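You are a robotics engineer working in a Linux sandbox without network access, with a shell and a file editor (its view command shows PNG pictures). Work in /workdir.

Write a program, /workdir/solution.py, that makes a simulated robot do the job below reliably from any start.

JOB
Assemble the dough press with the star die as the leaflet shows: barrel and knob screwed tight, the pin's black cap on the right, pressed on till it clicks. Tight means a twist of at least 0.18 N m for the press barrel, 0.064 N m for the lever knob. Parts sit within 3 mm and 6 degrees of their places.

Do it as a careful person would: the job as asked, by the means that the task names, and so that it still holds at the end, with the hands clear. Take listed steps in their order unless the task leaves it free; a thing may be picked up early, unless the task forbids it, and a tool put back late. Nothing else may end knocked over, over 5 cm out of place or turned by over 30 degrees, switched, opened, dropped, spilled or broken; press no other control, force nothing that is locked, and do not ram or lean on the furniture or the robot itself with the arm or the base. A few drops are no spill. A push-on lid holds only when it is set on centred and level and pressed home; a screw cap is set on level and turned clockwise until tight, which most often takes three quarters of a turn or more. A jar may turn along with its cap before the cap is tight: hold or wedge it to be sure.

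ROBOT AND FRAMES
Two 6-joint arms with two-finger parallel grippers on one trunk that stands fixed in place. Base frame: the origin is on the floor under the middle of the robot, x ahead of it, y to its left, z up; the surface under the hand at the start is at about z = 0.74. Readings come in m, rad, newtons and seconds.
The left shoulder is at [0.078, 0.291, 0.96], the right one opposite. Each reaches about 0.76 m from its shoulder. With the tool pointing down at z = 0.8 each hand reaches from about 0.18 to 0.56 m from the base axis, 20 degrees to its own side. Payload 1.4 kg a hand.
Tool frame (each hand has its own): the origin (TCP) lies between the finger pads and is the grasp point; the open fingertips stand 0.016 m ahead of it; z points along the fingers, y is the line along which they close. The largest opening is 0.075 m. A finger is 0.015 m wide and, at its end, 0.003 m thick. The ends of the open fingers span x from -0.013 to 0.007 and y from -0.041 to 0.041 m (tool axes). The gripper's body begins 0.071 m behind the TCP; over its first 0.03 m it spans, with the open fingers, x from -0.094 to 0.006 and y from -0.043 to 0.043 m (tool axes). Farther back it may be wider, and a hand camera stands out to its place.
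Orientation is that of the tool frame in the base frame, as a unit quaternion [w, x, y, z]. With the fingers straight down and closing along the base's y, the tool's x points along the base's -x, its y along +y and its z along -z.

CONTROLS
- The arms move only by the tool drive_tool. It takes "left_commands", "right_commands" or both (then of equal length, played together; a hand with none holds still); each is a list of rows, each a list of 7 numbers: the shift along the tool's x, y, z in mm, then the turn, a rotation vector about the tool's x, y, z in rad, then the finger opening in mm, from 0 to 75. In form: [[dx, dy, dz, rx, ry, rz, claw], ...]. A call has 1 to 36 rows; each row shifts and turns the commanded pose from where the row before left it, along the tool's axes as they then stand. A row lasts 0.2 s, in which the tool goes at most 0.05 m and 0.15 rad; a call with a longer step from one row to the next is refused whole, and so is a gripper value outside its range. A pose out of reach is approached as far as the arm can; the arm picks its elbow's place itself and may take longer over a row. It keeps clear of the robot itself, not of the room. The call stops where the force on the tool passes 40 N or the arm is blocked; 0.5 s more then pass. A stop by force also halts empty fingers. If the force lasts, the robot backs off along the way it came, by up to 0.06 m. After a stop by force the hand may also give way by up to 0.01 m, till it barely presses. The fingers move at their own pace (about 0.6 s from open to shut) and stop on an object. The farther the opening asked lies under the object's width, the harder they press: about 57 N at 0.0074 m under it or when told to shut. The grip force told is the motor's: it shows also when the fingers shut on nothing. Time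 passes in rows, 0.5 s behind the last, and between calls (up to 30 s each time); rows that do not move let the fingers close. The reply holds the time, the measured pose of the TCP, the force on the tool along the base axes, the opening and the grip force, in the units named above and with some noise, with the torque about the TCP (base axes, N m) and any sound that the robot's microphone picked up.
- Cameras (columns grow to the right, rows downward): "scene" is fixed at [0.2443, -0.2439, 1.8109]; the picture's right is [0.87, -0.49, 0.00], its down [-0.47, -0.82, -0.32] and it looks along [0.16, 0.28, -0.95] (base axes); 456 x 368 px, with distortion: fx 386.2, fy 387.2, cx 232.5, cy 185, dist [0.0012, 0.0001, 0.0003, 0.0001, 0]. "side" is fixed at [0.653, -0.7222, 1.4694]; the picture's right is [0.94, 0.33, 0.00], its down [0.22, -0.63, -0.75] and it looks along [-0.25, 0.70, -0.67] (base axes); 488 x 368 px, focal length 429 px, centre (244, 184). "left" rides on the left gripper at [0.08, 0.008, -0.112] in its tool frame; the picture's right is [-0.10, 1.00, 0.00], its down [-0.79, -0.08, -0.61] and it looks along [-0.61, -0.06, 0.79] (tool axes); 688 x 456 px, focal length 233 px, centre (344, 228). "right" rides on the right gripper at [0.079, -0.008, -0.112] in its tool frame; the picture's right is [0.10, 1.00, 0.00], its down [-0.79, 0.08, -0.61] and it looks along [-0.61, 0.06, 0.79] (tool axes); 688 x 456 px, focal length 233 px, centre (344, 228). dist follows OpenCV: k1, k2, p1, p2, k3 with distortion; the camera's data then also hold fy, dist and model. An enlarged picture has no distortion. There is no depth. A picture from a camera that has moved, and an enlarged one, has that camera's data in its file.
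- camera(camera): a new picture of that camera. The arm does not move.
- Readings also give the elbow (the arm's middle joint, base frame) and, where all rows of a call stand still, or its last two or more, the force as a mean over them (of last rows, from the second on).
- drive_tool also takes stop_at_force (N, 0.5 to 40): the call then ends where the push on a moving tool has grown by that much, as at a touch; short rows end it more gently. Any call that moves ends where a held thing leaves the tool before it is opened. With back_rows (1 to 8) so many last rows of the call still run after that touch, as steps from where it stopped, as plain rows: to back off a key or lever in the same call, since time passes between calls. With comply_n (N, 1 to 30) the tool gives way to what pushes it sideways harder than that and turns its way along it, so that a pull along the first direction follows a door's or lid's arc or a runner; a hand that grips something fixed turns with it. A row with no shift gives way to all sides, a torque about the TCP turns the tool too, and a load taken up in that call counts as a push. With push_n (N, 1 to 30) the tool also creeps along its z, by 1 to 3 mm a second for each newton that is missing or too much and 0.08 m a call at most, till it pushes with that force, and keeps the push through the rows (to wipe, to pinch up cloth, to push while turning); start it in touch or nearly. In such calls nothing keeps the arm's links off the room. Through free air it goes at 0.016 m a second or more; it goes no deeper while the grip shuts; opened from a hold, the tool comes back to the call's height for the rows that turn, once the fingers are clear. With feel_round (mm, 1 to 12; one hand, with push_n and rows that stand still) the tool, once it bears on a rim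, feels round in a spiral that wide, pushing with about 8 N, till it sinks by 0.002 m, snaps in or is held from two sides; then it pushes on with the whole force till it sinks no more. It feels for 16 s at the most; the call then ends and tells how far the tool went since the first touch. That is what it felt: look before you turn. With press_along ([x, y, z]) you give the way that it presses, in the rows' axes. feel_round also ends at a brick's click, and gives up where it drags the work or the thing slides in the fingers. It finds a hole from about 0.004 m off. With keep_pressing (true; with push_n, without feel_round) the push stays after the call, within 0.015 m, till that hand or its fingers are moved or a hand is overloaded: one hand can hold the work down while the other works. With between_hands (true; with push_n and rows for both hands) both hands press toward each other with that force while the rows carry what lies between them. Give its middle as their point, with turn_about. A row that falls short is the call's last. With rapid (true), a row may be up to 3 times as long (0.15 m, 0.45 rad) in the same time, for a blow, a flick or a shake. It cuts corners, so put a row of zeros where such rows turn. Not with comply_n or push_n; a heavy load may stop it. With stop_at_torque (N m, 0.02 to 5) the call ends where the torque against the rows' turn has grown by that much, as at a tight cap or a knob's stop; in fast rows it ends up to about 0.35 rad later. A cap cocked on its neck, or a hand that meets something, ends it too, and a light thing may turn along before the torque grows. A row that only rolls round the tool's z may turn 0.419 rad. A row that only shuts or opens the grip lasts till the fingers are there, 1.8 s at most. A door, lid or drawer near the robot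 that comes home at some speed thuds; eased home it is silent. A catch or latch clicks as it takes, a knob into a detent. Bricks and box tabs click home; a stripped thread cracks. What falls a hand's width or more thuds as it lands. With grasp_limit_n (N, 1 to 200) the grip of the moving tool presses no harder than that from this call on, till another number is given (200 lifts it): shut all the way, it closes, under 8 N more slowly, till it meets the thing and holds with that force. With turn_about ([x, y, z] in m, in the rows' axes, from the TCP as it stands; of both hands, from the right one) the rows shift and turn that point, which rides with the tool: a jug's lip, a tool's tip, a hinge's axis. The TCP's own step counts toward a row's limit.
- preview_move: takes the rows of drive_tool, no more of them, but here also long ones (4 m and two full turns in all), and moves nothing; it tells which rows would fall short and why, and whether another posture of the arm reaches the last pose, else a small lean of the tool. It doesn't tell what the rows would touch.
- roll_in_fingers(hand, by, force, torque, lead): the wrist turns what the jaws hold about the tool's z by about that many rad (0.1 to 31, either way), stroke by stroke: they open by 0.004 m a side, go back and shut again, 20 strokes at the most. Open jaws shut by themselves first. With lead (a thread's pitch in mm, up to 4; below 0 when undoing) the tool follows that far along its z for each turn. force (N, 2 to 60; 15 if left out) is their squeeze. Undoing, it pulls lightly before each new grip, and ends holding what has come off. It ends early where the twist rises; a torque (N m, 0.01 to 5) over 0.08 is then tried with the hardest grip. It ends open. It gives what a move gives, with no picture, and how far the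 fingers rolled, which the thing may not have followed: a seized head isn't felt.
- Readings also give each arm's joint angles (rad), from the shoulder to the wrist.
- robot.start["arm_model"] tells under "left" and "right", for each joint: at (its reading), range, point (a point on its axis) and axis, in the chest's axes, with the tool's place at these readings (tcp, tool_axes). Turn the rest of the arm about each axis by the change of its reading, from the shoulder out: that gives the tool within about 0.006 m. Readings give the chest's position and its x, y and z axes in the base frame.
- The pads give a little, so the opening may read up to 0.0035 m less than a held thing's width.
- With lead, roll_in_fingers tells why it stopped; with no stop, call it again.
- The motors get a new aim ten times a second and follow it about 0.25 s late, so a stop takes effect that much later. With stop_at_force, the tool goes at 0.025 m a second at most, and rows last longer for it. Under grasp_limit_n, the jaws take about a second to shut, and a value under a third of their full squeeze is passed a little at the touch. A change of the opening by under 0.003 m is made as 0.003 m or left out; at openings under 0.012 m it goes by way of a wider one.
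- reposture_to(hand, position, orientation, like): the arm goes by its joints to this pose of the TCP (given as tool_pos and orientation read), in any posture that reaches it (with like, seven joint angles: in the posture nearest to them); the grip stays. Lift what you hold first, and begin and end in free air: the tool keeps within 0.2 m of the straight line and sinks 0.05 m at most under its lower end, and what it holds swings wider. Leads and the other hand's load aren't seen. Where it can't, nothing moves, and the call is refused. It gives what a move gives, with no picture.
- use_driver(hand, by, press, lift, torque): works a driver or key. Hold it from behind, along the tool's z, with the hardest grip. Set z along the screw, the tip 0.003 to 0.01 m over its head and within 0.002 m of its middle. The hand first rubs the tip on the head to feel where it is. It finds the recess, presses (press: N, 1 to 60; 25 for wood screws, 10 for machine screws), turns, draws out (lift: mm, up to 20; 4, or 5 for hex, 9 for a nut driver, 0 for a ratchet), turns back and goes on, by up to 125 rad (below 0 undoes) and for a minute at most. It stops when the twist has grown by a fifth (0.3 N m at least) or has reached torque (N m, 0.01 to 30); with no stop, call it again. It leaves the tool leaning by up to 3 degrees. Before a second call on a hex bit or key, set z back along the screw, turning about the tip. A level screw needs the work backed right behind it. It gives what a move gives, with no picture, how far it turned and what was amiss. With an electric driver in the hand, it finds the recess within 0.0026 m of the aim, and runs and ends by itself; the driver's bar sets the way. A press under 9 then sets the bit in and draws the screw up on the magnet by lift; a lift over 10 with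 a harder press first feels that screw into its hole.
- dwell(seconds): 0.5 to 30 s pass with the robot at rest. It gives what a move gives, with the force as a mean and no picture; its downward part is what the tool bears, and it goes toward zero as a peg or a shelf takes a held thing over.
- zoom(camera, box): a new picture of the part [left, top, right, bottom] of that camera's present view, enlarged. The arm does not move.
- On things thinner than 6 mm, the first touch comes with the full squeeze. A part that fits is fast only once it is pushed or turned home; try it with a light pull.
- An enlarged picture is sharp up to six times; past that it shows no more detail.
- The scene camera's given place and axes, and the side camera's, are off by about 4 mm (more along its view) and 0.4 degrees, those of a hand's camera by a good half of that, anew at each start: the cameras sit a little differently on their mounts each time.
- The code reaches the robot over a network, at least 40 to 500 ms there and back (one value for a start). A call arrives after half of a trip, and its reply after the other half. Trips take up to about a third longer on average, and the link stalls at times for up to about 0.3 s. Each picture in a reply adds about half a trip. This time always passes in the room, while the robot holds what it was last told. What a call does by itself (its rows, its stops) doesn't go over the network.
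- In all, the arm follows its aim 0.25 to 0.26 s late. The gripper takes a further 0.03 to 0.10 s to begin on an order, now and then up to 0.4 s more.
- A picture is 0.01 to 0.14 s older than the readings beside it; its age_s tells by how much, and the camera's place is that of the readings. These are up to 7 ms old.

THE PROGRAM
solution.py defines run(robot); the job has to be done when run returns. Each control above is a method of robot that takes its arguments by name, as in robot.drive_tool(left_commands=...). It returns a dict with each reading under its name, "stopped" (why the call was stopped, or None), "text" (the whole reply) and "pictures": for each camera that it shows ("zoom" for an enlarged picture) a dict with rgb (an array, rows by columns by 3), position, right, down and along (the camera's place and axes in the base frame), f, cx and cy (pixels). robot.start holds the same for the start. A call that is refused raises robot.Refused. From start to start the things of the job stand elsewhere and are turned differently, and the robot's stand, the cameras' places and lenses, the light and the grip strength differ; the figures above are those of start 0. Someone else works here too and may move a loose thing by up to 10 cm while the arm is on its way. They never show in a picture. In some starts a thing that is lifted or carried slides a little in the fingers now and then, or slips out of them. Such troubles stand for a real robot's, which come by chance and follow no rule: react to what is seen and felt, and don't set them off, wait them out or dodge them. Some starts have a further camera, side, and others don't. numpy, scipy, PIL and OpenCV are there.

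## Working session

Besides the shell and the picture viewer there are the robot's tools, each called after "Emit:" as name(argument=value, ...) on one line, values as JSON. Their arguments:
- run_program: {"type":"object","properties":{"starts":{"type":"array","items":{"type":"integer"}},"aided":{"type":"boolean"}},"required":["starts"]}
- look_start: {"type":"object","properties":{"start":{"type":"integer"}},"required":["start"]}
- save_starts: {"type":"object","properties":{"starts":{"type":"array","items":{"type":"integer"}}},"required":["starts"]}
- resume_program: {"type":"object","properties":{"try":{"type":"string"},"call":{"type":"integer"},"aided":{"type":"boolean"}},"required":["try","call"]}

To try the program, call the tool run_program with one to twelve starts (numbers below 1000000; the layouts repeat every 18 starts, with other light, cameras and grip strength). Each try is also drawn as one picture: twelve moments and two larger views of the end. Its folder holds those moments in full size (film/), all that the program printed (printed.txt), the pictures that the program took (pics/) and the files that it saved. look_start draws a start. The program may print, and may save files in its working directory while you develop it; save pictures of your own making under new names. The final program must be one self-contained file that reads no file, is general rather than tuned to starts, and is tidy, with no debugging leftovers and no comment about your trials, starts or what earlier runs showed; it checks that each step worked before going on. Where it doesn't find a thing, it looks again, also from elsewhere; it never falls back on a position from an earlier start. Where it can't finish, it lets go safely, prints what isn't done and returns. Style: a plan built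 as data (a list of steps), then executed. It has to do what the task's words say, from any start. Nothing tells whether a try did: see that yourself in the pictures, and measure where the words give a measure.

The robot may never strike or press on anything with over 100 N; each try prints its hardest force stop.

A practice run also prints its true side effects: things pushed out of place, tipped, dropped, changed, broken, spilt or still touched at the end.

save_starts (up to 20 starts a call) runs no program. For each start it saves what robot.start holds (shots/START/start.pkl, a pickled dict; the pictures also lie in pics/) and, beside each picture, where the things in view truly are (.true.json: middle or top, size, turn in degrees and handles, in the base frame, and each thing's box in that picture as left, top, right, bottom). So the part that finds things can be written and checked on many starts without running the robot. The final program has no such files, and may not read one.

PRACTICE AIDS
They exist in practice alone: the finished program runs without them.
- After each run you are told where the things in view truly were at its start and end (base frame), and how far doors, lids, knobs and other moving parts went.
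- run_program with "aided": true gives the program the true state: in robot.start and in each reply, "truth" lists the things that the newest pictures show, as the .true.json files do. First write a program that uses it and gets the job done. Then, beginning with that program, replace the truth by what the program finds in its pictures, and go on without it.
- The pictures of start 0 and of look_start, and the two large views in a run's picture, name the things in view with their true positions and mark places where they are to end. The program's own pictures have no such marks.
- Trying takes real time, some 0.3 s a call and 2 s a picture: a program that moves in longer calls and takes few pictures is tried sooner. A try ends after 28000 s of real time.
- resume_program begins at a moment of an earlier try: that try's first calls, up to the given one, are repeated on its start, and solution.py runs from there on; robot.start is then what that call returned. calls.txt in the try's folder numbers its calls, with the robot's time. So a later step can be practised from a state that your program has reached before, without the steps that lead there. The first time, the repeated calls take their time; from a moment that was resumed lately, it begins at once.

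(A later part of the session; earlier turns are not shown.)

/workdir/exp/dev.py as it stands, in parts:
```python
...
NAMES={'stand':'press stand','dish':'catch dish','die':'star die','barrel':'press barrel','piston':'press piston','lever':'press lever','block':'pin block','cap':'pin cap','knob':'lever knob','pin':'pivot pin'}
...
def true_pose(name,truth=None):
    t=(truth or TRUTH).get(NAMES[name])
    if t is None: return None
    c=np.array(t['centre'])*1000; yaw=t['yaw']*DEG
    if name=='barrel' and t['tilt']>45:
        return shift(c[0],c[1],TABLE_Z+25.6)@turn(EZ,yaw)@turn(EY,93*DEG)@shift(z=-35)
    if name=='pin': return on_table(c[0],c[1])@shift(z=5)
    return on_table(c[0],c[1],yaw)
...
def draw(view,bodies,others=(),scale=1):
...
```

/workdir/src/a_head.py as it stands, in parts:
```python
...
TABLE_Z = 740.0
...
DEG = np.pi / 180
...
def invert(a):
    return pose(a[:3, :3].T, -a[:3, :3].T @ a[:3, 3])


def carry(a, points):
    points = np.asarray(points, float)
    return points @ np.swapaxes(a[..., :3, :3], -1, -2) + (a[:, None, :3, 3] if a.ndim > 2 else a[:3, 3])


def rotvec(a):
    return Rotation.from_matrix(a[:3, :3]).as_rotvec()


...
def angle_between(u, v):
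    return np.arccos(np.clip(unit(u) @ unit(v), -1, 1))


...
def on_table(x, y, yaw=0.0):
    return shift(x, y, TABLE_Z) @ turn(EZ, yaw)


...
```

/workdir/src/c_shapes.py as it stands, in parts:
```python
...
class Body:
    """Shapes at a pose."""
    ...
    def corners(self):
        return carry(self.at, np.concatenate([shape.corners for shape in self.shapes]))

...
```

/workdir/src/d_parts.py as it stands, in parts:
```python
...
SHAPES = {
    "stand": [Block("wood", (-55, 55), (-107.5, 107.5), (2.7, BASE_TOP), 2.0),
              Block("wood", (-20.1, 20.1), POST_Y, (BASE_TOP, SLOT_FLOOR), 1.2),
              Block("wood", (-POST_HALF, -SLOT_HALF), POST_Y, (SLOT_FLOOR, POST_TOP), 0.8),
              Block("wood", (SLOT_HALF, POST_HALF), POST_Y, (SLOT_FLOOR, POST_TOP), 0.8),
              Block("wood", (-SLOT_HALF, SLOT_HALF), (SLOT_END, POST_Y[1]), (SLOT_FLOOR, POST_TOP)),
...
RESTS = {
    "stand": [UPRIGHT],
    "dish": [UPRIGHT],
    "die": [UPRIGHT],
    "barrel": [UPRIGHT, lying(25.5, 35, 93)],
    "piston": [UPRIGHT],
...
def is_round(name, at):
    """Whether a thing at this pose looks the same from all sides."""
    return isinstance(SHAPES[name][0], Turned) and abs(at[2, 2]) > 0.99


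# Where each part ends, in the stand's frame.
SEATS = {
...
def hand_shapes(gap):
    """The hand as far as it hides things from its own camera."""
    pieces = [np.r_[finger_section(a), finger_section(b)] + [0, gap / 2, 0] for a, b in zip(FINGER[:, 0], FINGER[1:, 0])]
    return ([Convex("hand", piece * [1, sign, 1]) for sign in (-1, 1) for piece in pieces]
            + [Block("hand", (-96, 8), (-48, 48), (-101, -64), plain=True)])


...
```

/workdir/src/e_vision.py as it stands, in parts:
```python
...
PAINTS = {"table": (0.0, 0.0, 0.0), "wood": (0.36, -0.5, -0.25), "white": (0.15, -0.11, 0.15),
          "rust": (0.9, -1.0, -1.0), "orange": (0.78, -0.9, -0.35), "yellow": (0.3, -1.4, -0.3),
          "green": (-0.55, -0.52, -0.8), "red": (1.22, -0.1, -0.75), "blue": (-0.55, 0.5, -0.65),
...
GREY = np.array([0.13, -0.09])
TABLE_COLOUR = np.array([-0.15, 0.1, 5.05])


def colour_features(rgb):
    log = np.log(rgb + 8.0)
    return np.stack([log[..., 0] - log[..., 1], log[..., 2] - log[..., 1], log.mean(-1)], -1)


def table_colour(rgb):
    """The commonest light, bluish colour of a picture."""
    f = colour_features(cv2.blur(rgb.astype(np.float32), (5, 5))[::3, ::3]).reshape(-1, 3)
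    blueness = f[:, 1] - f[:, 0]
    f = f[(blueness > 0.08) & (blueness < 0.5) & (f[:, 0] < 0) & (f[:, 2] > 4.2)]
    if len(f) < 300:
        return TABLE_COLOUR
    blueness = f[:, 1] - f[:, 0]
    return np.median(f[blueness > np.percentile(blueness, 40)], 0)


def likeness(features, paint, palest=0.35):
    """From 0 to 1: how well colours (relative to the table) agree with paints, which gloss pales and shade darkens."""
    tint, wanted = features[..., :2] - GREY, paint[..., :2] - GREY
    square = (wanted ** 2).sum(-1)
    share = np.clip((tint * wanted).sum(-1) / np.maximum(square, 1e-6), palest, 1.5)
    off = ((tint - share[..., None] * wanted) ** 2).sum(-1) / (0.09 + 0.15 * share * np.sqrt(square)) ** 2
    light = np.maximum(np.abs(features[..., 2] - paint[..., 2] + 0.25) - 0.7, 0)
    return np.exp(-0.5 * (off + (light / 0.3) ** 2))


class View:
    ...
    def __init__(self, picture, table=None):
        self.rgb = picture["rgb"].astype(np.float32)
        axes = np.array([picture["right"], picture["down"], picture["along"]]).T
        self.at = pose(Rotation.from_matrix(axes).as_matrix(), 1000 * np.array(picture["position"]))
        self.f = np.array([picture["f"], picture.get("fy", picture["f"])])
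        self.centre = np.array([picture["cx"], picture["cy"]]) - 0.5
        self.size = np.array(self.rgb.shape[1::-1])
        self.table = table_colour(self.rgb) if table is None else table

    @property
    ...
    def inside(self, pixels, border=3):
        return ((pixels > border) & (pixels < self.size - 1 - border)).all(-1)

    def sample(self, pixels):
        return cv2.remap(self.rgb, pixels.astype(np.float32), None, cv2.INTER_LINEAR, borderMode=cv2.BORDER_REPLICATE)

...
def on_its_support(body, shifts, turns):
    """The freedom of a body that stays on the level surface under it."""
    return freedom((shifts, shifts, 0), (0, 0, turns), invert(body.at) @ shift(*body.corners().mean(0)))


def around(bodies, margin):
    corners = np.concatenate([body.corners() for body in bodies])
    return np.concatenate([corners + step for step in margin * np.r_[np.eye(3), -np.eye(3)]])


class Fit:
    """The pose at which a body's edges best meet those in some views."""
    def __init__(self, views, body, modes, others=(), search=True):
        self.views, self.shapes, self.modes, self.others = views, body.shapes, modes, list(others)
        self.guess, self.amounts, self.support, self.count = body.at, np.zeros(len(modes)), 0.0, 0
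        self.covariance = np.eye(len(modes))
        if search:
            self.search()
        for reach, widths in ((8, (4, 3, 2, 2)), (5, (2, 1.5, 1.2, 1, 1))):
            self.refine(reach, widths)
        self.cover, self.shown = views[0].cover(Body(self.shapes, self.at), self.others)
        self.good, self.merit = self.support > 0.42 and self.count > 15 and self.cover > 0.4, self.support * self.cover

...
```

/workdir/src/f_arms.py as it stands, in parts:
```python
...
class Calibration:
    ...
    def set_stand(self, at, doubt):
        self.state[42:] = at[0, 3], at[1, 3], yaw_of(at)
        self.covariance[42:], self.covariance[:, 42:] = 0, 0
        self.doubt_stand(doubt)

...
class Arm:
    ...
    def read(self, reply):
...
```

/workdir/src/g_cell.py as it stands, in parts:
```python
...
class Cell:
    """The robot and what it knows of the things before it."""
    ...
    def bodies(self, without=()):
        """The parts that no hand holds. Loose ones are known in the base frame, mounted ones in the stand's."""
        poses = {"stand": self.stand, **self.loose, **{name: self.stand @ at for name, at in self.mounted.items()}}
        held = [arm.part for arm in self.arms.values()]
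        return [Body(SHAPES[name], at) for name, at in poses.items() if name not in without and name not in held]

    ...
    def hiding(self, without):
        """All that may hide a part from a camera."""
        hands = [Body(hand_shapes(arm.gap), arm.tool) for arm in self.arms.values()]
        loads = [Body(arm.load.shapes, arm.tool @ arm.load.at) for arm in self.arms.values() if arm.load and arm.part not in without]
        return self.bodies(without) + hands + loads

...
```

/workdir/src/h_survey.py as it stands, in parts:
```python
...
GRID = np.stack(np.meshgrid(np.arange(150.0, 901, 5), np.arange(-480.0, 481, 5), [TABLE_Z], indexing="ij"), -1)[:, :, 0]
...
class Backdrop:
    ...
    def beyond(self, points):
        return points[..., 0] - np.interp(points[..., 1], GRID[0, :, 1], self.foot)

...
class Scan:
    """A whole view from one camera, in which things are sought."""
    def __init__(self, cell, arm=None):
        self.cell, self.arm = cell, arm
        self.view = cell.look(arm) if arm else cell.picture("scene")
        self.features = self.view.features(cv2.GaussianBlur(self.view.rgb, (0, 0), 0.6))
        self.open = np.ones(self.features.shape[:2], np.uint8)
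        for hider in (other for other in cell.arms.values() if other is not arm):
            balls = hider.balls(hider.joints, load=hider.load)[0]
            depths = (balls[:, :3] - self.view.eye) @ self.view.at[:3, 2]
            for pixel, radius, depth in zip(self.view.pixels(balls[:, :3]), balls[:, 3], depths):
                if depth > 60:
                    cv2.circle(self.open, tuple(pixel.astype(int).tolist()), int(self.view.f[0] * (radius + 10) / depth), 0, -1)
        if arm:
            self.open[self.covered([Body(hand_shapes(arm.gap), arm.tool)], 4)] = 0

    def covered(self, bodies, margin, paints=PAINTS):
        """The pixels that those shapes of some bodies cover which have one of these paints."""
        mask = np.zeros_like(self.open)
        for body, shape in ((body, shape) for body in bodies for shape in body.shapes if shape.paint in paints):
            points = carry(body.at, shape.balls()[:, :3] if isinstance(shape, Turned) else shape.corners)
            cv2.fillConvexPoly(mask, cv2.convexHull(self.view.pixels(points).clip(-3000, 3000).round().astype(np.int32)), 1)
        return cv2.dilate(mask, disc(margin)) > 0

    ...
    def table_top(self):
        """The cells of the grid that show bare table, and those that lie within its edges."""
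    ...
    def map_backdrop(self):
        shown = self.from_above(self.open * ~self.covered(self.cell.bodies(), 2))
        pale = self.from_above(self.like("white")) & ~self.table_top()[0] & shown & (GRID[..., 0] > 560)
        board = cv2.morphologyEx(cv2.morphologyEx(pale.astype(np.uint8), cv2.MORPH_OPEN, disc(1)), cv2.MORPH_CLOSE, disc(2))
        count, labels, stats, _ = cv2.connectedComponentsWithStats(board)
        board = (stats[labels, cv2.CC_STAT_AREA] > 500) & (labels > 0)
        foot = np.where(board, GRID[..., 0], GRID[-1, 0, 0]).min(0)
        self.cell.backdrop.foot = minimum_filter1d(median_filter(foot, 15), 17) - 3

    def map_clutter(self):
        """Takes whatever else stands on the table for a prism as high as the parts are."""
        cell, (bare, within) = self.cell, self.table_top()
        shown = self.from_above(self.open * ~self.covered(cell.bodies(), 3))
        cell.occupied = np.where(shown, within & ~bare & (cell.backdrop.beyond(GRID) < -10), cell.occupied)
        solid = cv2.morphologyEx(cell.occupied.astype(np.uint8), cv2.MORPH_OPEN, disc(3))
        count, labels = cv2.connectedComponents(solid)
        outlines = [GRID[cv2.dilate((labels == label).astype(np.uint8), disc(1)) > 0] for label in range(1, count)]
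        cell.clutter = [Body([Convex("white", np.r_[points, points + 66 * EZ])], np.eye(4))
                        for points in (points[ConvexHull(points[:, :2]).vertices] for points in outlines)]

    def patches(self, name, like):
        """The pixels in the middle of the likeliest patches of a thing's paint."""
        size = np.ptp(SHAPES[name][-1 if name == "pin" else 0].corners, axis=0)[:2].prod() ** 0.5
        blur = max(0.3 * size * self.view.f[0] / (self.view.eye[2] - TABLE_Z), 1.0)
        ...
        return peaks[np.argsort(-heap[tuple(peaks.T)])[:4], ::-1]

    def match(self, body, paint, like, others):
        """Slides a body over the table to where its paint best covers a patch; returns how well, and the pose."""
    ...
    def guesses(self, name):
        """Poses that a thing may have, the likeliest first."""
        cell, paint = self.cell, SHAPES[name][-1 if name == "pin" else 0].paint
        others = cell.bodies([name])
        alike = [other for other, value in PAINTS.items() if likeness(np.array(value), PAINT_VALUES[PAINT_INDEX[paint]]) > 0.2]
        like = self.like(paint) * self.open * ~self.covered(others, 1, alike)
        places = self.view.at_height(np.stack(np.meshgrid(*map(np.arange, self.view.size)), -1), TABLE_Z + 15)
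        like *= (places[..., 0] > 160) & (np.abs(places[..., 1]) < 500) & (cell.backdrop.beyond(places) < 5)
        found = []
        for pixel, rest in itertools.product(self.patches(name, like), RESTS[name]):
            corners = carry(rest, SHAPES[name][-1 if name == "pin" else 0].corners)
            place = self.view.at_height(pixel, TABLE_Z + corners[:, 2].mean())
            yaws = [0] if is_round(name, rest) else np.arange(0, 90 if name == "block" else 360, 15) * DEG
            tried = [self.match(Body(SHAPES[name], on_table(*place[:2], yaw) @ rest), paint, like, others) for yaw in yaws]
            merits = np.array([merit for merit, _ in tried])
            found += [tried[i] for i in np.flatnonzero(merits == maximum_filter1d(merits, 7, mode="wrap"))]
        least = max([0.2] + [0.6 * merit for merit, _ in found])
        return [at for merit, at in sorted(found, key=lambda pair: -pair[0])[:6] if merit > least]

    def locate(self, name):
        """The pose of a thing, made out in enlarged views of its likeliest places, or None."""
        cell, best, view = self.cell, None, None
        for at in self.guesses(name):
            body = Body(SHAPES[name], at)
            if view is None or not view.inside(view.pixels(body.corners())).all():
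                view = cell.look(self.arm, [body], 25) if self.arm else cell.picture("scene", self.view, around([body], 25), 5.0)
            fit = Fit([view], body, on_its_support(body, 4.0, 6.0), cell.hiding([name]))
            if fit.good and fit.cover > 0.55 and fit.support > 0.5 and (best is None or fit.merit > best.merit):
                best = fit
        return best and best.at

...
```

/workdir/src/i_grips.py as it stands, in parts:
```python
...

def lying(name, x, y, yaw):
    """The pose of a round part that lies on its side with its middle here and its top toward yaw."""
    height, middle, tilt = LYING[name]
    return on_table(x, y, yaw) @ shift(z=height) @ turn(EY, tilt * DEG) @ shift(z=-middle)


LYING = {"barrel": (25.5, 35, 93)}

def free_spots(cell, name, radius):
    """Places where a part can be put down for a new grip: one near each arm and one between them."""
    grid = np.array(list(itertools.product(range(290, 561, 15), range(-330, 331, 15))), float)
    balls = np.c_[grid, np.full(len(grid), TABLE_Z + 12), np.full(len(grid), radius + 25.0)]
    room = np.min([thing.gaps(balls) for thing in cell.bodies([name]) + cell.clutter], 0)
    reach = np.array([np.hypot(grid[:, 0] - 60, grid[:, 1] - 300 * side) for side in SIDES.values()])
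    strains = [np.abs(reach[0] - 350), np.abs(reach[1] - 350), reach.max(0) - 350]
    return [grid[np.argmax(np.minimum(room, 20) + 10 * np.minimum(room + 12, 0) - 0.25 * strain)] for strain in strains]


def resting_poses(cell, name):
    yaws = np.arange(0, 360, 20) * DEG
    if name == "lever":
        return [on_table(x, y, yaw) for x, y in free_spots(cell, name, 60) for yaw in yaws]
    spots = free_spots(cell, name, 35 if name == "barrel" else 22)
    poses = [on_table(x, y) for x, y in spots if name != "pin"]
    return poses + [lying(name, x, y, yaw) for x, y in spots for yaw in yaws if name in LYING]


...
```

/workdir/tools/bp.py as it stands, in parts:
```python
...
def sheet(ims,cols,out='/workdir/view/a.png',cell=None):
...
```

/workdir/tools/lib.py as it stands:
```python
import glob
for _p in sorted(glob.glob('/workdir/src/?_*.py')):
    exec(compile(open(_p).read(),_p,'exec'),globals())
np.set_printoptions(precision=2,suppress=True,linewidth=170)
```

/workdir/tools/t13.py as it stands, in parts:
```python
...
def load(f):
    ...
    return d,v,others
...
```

View /workdir/view/a.png

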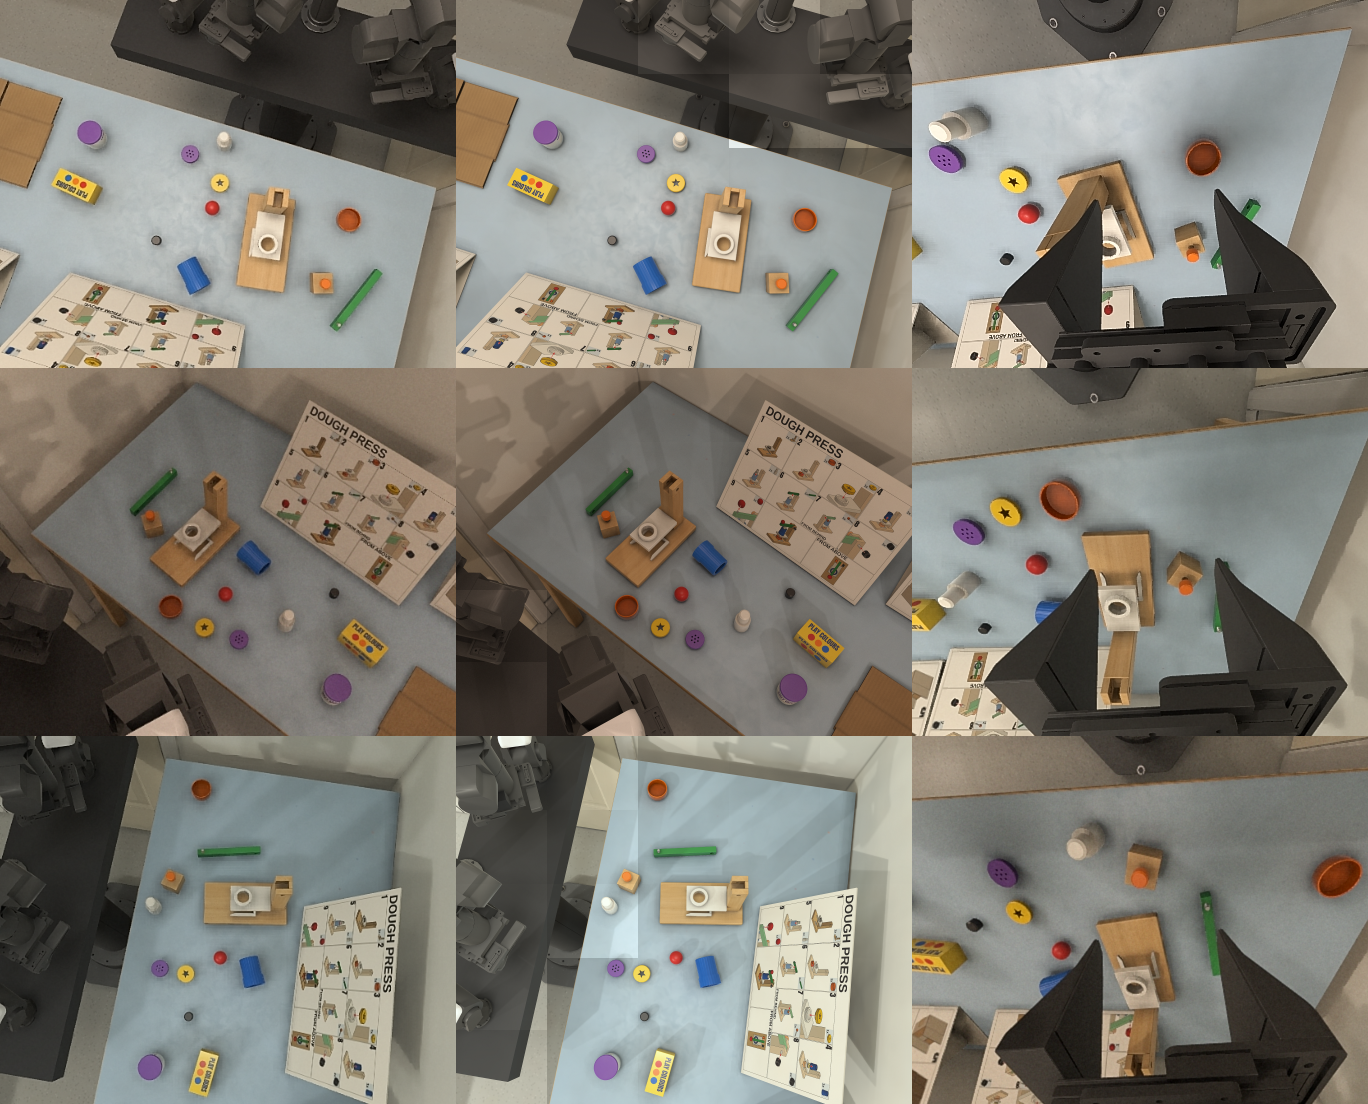

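```bash
cd /workdir; python3 - <<'E'
import re
p='/workdir/src/e_vision.py'; s=open(p).read()
a=s.index('def table_colour(rgb):'); b=s.index('def likeness(')
s=s[:a]+s[b:]
s=s.replace('TABLE_COLOUR = np.array([-0.15, 0.1, 5.05])\n','')
s=s.replace("self.table = table_colour(self.rgb) if table is None else table\n","""self.table = self.table_colour() if table is None else table

    def table_colour(self):
        pixels = self.pixels(list(itertools.product(range(240, 500, 8), range(-400, 400, 8), [TABLE_Z])))
        features = colour_features(self.sample(pixels[None, self.inside(pixels)])[0])
        features = features[features[:, 2] > np.percentile(features[:, 2], 80) - 0.5]
        blueness = features[:, 1] - features[:, 0]
        return np.median(features[blueness > np.percentile(blueness, 30)], 0)
""")
open(p,'w').write(s)
p='/workdir/src/i_grips.py'; s=open(p).read()
a=s.index('def lying(name'); b=s.index('def free_spots')
s=s[:a]+s[b:]
s=s.replace("[lying(name, x, y, yaw) for x, y in spots for yaw in yaws if name in LYING]","[on_table(x, y, yaw) @ RESTS[name][1] for x, y in spots for yaw in yaws if name == \"barrel\"]")
open(p,'w').write(s)
E
cat > tools/t15.py <<'E'
from bp import *
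import sys,os,time
os.chdir('/tmp'); exec(open('/workdir/exp/dev.py').read()); QUIET[0]=True
class R:
    def __init__(s,n):
        d=glob.glob(f'/workdir/runs/02[78]_start{n}')[0]; s.d=pickle.load(open(d+'/scan.pkl','rb')); s.start=s.d['start']; s.big=np.array(Image.open(d+'/big.png')); s.n=0
    def camera(s,camera): return {'pictures':{'scene':s.d['whole']}}
    def zoom(s,camera,box):
        p=dict(s.d['whole']); l,t,r,b=box; W=p['rgb'].shape[1]; k=W/(r-l); s.n+=1
        p['rgb']=cv2.resize(s.big[5*t:5*b,5*l:5*r],None,fx=k/5,fy=k/5,interpolation=cv2.INTER_LINEAR); p['f']*=k; p['fy']=p['fy']*k; p['cx']=(p['cx']-l)*k; p['cy']=(p['cy']-t)*k
        return {'pictures':{'zoom':p}}
def setup(n):
    r=R(n); TRUTH.clear(); TRUTH.update(r.d['truth']); cell=Cell(r)
    for h,a in cell.arms.items(): a.joints=r.d['joints'][h]
    return r,cell
def err(n,at,off=np.zeros(2)):
    if at is None: return f'{n} NONE'
    tp=true_pose(n) if n in NAMES else None
    if tp is None: return f'{n} ok'
    d=Body(SHAPES[n],at).corners().mean(0)[:2]-Body(SHAPES[n],tp).corners().mean(0)[:2]-off; a=0 if is_round(n,at) or n=='block' else angle_between(at[:3,2],tp[:3,2])/DEG if n=='barrel' else np.linalg.norm(rotvec(invert(at)@tp))/DEG
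    return f'{n} {d[0]:.0f},{d[1]:.0f}'+(f'/{a:.0f}' if a>1.5 else '')
def picture(cell,sc):
    im=sc.view.rgb.copy(); im[sc.open==0]*=0.6; im=im.astype(np.uint8)
    for b in cell.bodies()+cell.clutter:
        for sh in b.shapes: cv2.polylines(im,[cv2.convexHull(sc.view.pixels(carry(b.at,sh.corners)).astype(np.int32))],True,(255,0,0) if b in cell.clutter else (0,255,0),1)
    cv2.polylines(im,[sc.view.pixels(np.c_[cell.backdrop.foot,GRID[0,:,1:]]).astype(np.int32)],False,(255,0,255),1)
    return im
if __name__=='__main__':
  ims=[]
  for s in map(int,sys.argv[1:]):
    r,cell=setup(s); t=time.time()
    sc=Scan(cell); at=sc.locate('stand'); o=[]
    o.append(err('stand',at)); off=np.zeros(2)
    if at is not None:
        cell.calibration.set_stand(at,1)
        if TRUTH: off=at[:2,3]-true_pose('stand')[:2,3]
    sc.map_backdrop()
    for n in ('pin','block','dish','die','barrel','piston','lever','cap','knob','noodle die'):
        at=sc.locate(n); o.append(err(n,at,off))
        if at is not None: cell.loose[n]=at
    sc.map_backdrop(); sc.map_clutter(); print(s,' | '.join(o),f'{time.time()-t:.1f}s {r.n}z',flush=True)
    ims.append(picture(cell,sc))
  sheet(ims,3,out=f'/workdir/view/s{sys.argv[1]}.png')
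E
cd tools; (python3 t15.py 18 19 20 21 22 23 24 25 26 > /tmp/o1 2>&1 & python3 t15.py 27 28 29 30 31 32 33 34 35 > /tmp/o2 2>&1; wait); cat /tmp/o1 /tmp/o2
```

```text
18 stand -3,-4 | pin 2,-1 | block 1,-2 | dish -0,-1 | die 3,1 | barrel 1,3 | piston 1,3 | lever 2,-4 | cap 3,2 | knob 2,2 | noodle die ok 3.0s 20z
19 stand -2,-3 | pin 1,1 | block 1,0 | dish 0,1 | die 0,0 | barrel -0,0 | piston 0,1 | lever 1,1 | cap NONE | knob 0,0 | noodle die ok 2.7s 18z
20 stand -5,-8 | pin NONE | block 0,-2 | dish NONE | die 4,-1 | barrel 1,1 | piston 2,2 | lever 1,-2 | cap 2,1 | knob 3,1 | noodle die ok 2.7s 15z
21 stand -1,3 | pin NONE | block 1,1 | dish 2,2 | die 1,2 | barrel -1,0 | piston -2,1 | lever 2,0 | cap -1,1 | knob -1,1 | noodle die ok 3.0s 18z
22 stand ok | pin NONE | block ok | dish ok | die ok | barrel ok | piston ok | lever ok | cap ok | knob ok | noodle die ok 3.8s 17z
23 stand -1,-11 | pin -0,1 | block -0,1 | dish NONE | die -1,-2 | barrel 0,-1 | piston -1,1 | lever 0,0 | cap NONE | knob -1,0 | noodle die ok 2.9s 18z
24 stand -1,-4 | pin NONE | block 1,1 | dish 3,2 | die 1,1 | barrel -0,1 | piston -0,2 | lever 2,-0 | cap -1,2 | knob -1,1 | noodle die ok 3.1s 17z
25 stand -8,-1 | pin 1,-1 | block 1,-1 | dish 1,-0 | die -1,0 | barrel -1,-1 | piston -1,-0 | lever 2,-1 | cap NONE | knob -0,1 | noodle die ok 2.8s 20z
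26 stand 5,-3 | pin NONE | block NONE | dish 1,1 | die 0,0 | barrel -0,0 | piston NONE | lever 1,-0 | cap -0,-1 | knob -0,-1 | noodle die ok 2.8s 17z
27 stand -4,-1 | pin -0,1 | block -0,0 | dish -0,1 | die -1,-0 | barrel 1,-1 | piston -1,-0 | lever 1,0 | cap NONE | knob 0,-0 | noodle die ok 3.2s 21z
28 stand 1,-4 | pin -0,1 | block -0,1 | dish -2,1 | die -2,-1 | barrel -0,-2 | piston -1,-2 | lever -2,2 | cap -3,-2 | knob -2,0 | noodle die ok 3.3s 18z
29 stand -1,11 | pin NONE | block 0,2 | dish -0,3 | die -2,-1 | barrel 1,-0 | piston 0,-2 | lever -0,4 | cap NONE | knob -0,-1 | noodle die ok 3.5s 16z
30 stand 2,5 | pin NONE | block ok | dish 1,1 | die 1,-0 | barrel 1,0 | piston 1,0 | lever 1,1 | cap 0,-1 | knob -0,-1 | noodle die ok 2.8s 21z
31 stand ok | pin ok | block ok | dish ok | die ok | barrel ok | piston ok | lever ok | cap NONE | knob ok | noodle die ok 2.9s 20z
32 stand ok | pin NONE | block ok | dish ok | die ok | barrel ok | piston ok | lever ok | cap ok | knob ok | noodle die ok 2.9s 20z
33 stand -9,1 | pin -1,0 | block -1,-0 | dish 0,-1 | die 1,0 | barrel 0,1 | piston 2,1 | lever -0,-2 | cap NONE | knob -0,1 | noodle die ok 2.7s 18z
34 stand 3,5 | pin 1,0 | block 1,0 | dish 0,0 | die -0,1 | barrel 0,1 | piston 0,0 | lever 1,0 | cap -0,1 | knob 0,1 | noodle die ok 3.0s 18z
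35 stand -2,4 | pin NONE | block -0,1 | dish -0,2 | die -0,-1 | barrel 1,-1 | piston 0,-1 | lever 0,2 | cap -0,-0 | knob -0,-1 | noodle die ok 2.2s 17z
```

```bash
cd /workdir/tools; cat > t16.py <<'E'
from t15 import *
ims=[]
for a in sys.argv[1:]:
    s,n=a.split(':'); r,cell=setup(int(s)); sc=Scan(cell); cell.calibration.set_stand(sc.locate('stand'),1); sc.map_backdrop()
    tp=true_pose(n); g=sc.guesses(n); o=[]
    for at in g:
        body=Body(SHAPES[n],at); view=cell.picture('scene',sc.view,around([body],25),5.0); fit=Fit([view],body,on_its_support(body,4.0,6.0),cell.hiding([n]))
        o.append(f'{err(n,at)} s{fit.support:.2f} c{fit.cover:.2f} n{fit.count}')
    body=Body(SHAPES[n],tp); view=cell.picture('scene',sc.view,around([body],25),5.0); fit=Fit([view],body,on_its_support(body,6.0,6.0),cell.hiding([n]))
    b=Body(SHAPES[n],fit.at); sh=b.shapes[-1 if n=='pin' else 0]; px=view.pixels(carry(fit.at,[[0,0,sh.z[1] if isinstance(sh,Turned) else 44]]))
    print(a,o,f'TRUE s{fit.support:.2f} c{fit.cover:.2f}',view.features(view.sample(px[None])[0]))
    ims.append(draw(view,[b],cell.hiding([n]),1)); c=px[0].astype(int); ims[-1]=cv2.resize(ims[-1][max(c[1]-70,0):c[1]+70,max(c[0]-70,0):c[0]+70],None,fx=1.6,fy=1.6)
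sheet(ims,6)
E
python3 t16.py 20:pin 21:pin 24:pin 26:pin 29:pin 30:pin 35:pin 20:dish 23:dish 19:cap 23:cap 25:cap 27:cap 29:cap 33:cap 26:block 26:piston
```

```text
20:pin ['pin -4,-9 s0.50 c0.57 n121'] TRUE s0.50 c0.57 [[ 0.75 -0.84 -0.36]]
21:pin ['pin 1,3 s0.51 c0.55 n125', 'pin -65,73 s0.25 c0.52 n125', 'pin 95,-525 s0.20 c0.34 n115'] TRUE s0.50 c0.55 [[ 0.76 -0.93 -0.38]]
24:pin ['pin -1,-3 s0.50 c0.55 n129', 'pin -60,124 s0.26 c0.54 n129'] TRUE s0.51 c0.55 [[ 0.74 -0.91 -0.43]]
26:pin ['pin 6,-2 s0.61 c0.50 n110', 'pin 197,-73 s0.16 c0.50 n136'] TRUE s0.61 c0.50 [[ 0.76 -0.96 -0.46]]
29:pin ['pin -1,12 s0.55 c0.51 n136', 'pin -91,1 s0.30 c0.45 n135'] TRUE s0.54 c0.51 [[ 0.71 -0.95 -0.23]]
30:pin ['pin 0,5 s0.48 c0.53 n122', 'pin -143,111 s0.26 c0.52 n121'] TRUE s0.49 c0.53 [[ 0.77 -0.99 -0.45]]
35:pin ['pin -2,4 s0.50 c0.54 n134', 'pin -28,50 s0.25 c0.50 n133', 'pin -38,-594 s0.23 c0.32 n126'] TRUE s0.50 c0.54 [[ 0.76 -0.92 -0.38]]
20:dish ['dish 252,68 s0.30 c0.50 n210', 'dish -2,-11 s0.87 c0.46 n218'] TRUE s0.87 c0.46 [[ 0.58 -0.29 -0.42]]
23:dish ['dish -1,-10 s0.75 c0.50 n190'] TRUE s0.74 c0.50 [[ 0.68 -0.49 -0.3 ]]
19:cap ['cap -329,73 s0.24 c0.95 n93', 'cap -377,73 s0.21 c0.97 n93', 'cap -378,314 s0.22 c0.92 n90', 'cap -328,321 s0.22 c0.69 n93'] TRUE s0.95 c0.41 [[ 0.11 -0.09 -0.41]]
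23:cap ['cap -228,190 s0.22 c0.83 n74', 'cap -180,425 s0.23 c0.81 n77', 'cap -229,381 s0.01 c0.42 n77', 'cap -179,347 s0.11 c0.87 n77'] TRUE s0.93 c0.75 [[ 0.13 -0.06 -0.8 ]]
25:cap ['cap 73,-30 s0.31 c0.48 n88', 'cap -231,219 s0.17 c0.94 n84', 'cap -275,-11 s0.34 c0.66 n82', 'cap -274,201 s0.26 c0.93 n82'] TRUE s0.93 c0.51 [[ 0.11 -0.09 -0.53]]
27:cap ['cap -205,86 s0.25 c0.59 n84', 'cap -252,139 s0.15 c0.63 n84', 'cap -206,299 s0.15 c0.39 n83', 'cap -206,149 s0.17 c0.84 n84'] TRUE s0.92 c0.27 [[ 0.11 -0.07 -0.25]]
29:cap ['cap -1,11 s0.89 c0.46 n102', 'cap -248,-60 s0.16 c0.64 n102', 'cap -233,93 s0.15 c0.63 n99', 'cap -242,54 s0.27 c0.86 n103'] TRUE s0.90 c0.46 [[ 0.1  -0.08 -0.61]]
33:cap [] TRUE s0.86 c0.25 [[ 0.11 -0.07 -0.26]]
26:block ['block -2,33 s0.29 c0.64 n135'] TRUE s0.87 c0.93 [[ 0.31 -0.34 -0.8 ]]
26:piston ['piston 111,638 s0.14 c0.94 n163', 'piston -242,630 s0.09 c0.90 n157', 'piston -54,639 s0.15 c0.93 n161', 'piston -258,-235 s0.02 c0.83 n261'] TRUE s0.94 c0.83 [[ 0.12 -0.11  0.31]]
```

View /workdir/view/a.png

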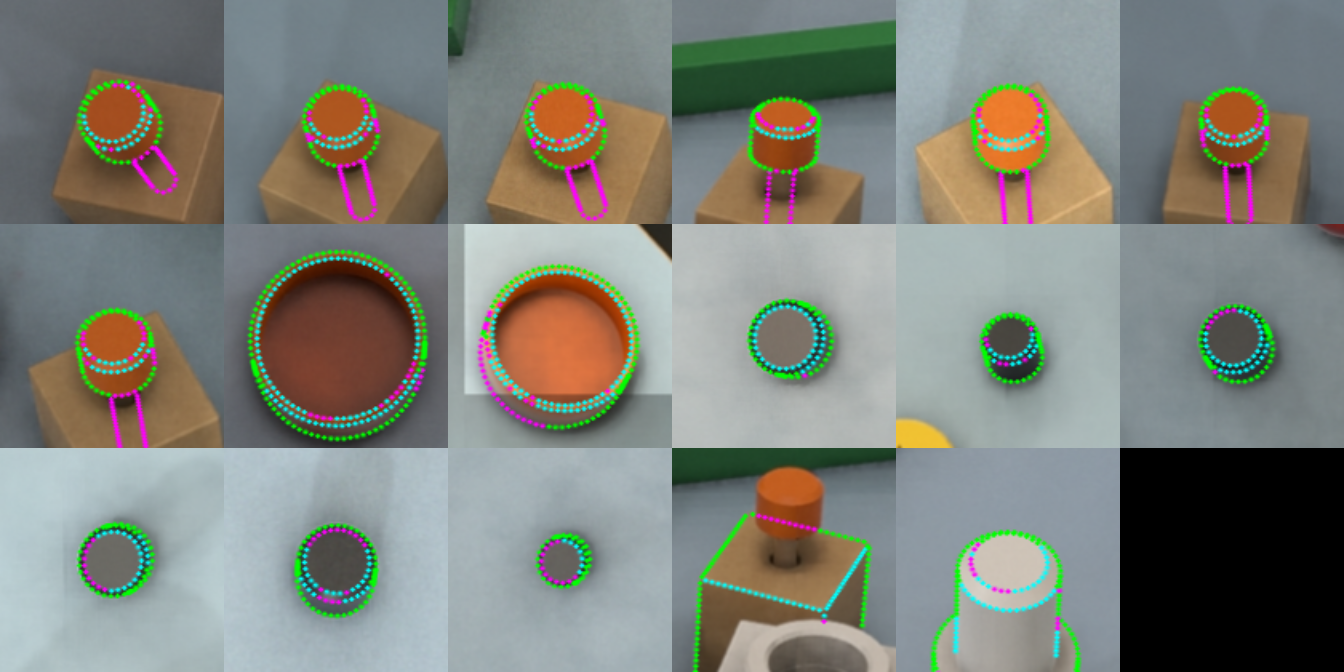

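```bash
cd /workdir; python3 - <<'E'
p='/workdir/src/e_vision.py'; s=open(p).read()
s=s.replace('"rust": (0.9, -1.0, -1.0)','"rust": (0.78, -0.68, -0.8)')
s=s.replace("""    light = np.maximum(np.abs(features[..., 2] - paint[..., 2] + 0.25) - 0.7, 0)
""","""    light = features[..., 2] - np.clip(features[..., 2], paint[..., 2] - 1.0, np.maximum(paint[..., 2] + 0.45, -0.45))
""")
s=s.replace("self.good, self.merit = self.support > 0.42 and self.count > 15 and self.cover > 0.4, self.support * self.cover",
"self.merit = self.support * self.cover ** 0.5\n        self.good = self.support > 0.42 and self.count > 15 and self.cover > (0.4 if self.support < 0.7 else 0.25)")
open(p,'w').write(s)
p='/workdir/src/h_survey.py'; s=open(p).read()
s=s.replace("""        if arm:
            self.open[self.covered([Body(hand_shapes(arm.gap), arm.tool)], 4)] = 0
""","""        if arm:
            self.open[self.covered([Body(hand_shapes(arm.gap), arm.tool)], 4)] = 0
        self.bare, self.within = self.table_top()
""")
s=s.replace("~self.table_top()[0] & shown","~self.bare & shown")
s=s.replace("""        cell, (bare, within) = self.cell, self.table_top()
""","""        cell = self.cell
""").replace("within & ~bare & (cell","self.within & ~self.bare & (cell")
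s=s.replace("""        like *= (places[..., 0] > 160) & (np.abs(places[..., 1]) < 500) & (cell.backdrop.beyond(places) < 5)
""","""        cells = ((places - GRID[0, 0])[..., 1::-1] / 5).astype(np.float32)
        like *= cv2.remap(self.within.astype(np.uint8), cells, None, cv2.INTER_NEAREST) * (cell.backdrop.beyond(places) < 5)
""")
s=s.replace("""            body = Body(SHAPES[name], at)
            if view is None""","""            body = showing(name, at)
            if view is None""")
s=s.replace("self.match(Body(SHAPES[name], on_table(*place[:2], yaw) @ rest)","self.match(showing(name, on_table(*place[:2], yaw) @ rest)")
s=s.replace("if fit.good and fit.cover > 0.55 and fit.support > 0.5 and (best","if fit.good and fit.merit > 0.42 and (best")
s=s.replace("""        for pixel, rest in itertools.product(self.patches(name, like), RESTS[name]):
""","""        pixels = self.patches(name, like)
        if name == "block" and "pin" in cell.loose:
            pixels = np.r_[pixels, [self.view.pixels(carry(cell.loose["pin"], (0, 0, 17)))]]
        for pixel, rest in itertools.product(pixels, RESTS[name]):
""")
open(p,'w').write(s)
p='/workdir/src/d_parts.py'; s=open(p).read()
s=s.replace('''# Where each part ends''','''def showing(name, at):
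    """A loose thing without the piece of it that is sunk in its block."""
    return Body(SHAPES[name][1:] if name == "pin" and at[2, 2] > 0.9 else SHAPES[name], at)


# Where each part ends''')
open(p,'w').write(s)
E
cd tools; (python3 t15.py 18 19 20 21 22 23 24 25 26 > /tmp/o1 2>&1 & python3 t15.py 27 28 29 30 31 32 33 34 35 > /tmp/o2 2>&1; wait); cat /tmp/o1 /tmp/o2
```

```text
18 stand -3,-4 | pin 1,-1 | block 1,-2 | dish -0,-1 | die 3,1 | barrel 1,3 | piston 1,3 | lever 2,-4 | cap 3,2 | knob 2,2 | noodle die ok 2.7s 18z
19 stand -2,-3 | pin 1,1 | block 1,0 | dish 0,1 | die 0,0 | barrel -0,0 | piston 0,1 | lever 1,1 | cap -0,1 | knob 0,0 | noodle die ok 3.3s 19z
20 stand -5,-8 | pin 0,-1 | block 0,-2 | dish 3,-2 | die 4,-1 | barrel 1,1 | piston 2,2 | lever 1,-2 | cap 2,1 | knob 3,1 | noodle die ok 2.6s 14z
21 stand -1,3 | pin 2,2 | block 1,1 | dish 2,2 | die 1,2 | barrel -1,0 | piston -2,1 | lever 2,0 | cap -1,1 | knob -1,1 | noodle die ok 2.6s 14z
22 stand ok | pin ok | block ok | dish ok | die ok | barrel ok | piston ok | lever ok | cap ok | knob ok | noodle die ok 2.9s 17z
23 stand -1,-11 | pin -0,1 | block -0,1 | dish -1,0 | die -1,-2 | barrel 0,-1 | piston -1,1 | lever 0,0 | cap -1,-1 | knob -1,0 | noodle die ok 2.6s 16z
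24 stand -1,-4 | pin 2,1 | block 1,1 | dish 3,2 | die 1,1 | barrel -0,1 | piston -0,2 | lever 2,-0 | cap -1,2 | knob -1,1 | noodle die ok 2.4s 15z
25 stand -8,-1 | pin 1,-1 | block 1,-1 | dish 1,-0 | die -1,0 | barrel -1,-1 | piston -1,-0 | lever 2,-1 | cap -1,-0 | knob -0,1 | noodle die ok 2.6s 18z
26 stand 5,-3 | pin 1,1 | block 1,0 | dish 1,1 | die 0,0 | barrel -0,0 | piston -1,-0 | lever 1,-0 | cap -0,-1 | knob -0,-1 | noodle die ok 2.7s 16z
27 stand -4,-1 | pin -0,1 | block -0,0 | dish -0,1 | die -1,-0 | barrel 1,-1 | piston -1,-0 | lever 1,0 | cap 0,-1 | knob 0,-0 | noodle die ok 2.6s 15z
28 stand 1,-4 | pin -0,1 | block -0,1 | dish -2,1 | die -2,-1 | barrel -0,-2 | piston -1,-2 | lever -2,2 | cap -3,-2 | knob -2,0 | noodle die ok 3.0s 16z
29 stand -1,11 | pin 0,3 | block 0,2 | dish -0,3 | die -2,-1 | barrel 1,-0 | piston 0,-2 | lever -0,4 | cap -0,-1 | knob -0,-1 | noodle die ok 2.5s 12z
30 stand 2,5 | pin 1,1 | block ok | dish 1,1 | die 1,-0 | barrel 1,0 | piston 1,0 | lever 1,1 | cap 0,-1 | knob -0,-1 | noodle die ok 2.4s 19z
31 stand ok | pin ok | block ok | dish ok | die ok | barrel ok | piston ok | lever ok | cap ok | knob ok | noodle die ok 2.6s 15z
32 stand ok | pin ok | block ok | dish ok | die ok | barrel ok | piston ok | lever ok | cap ok | knob ok | noodle die ok 2.5s 20z
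33 stand -9,1 | pin -1,0 | block -1,-0 | dish 0,-1 | die 1,0 | barrel 0,1 | piston 2,1 | lever -0,-2 | cap 1,1 | knob -0,1 | noodle die ok 2.4s 15z
34 stand 3,5 | pin 1,0 | block 1,0 | dish 0,0 | die -0,1 | barrel 0,1 | piston 0,0 | lever 1,0 | cap -0,1 | knob 0,1 | noodle die ok 2.8s 16z
35 stand -2,4 | pin -0,2 | block -0,1 | dish -0,2 | die -0,-1 | barrel 1,-1 | piston 0,-1 | lever 0,2 | cap -0,-0 | knob -0,-1 | noodle die ok 2.5s 14z
```

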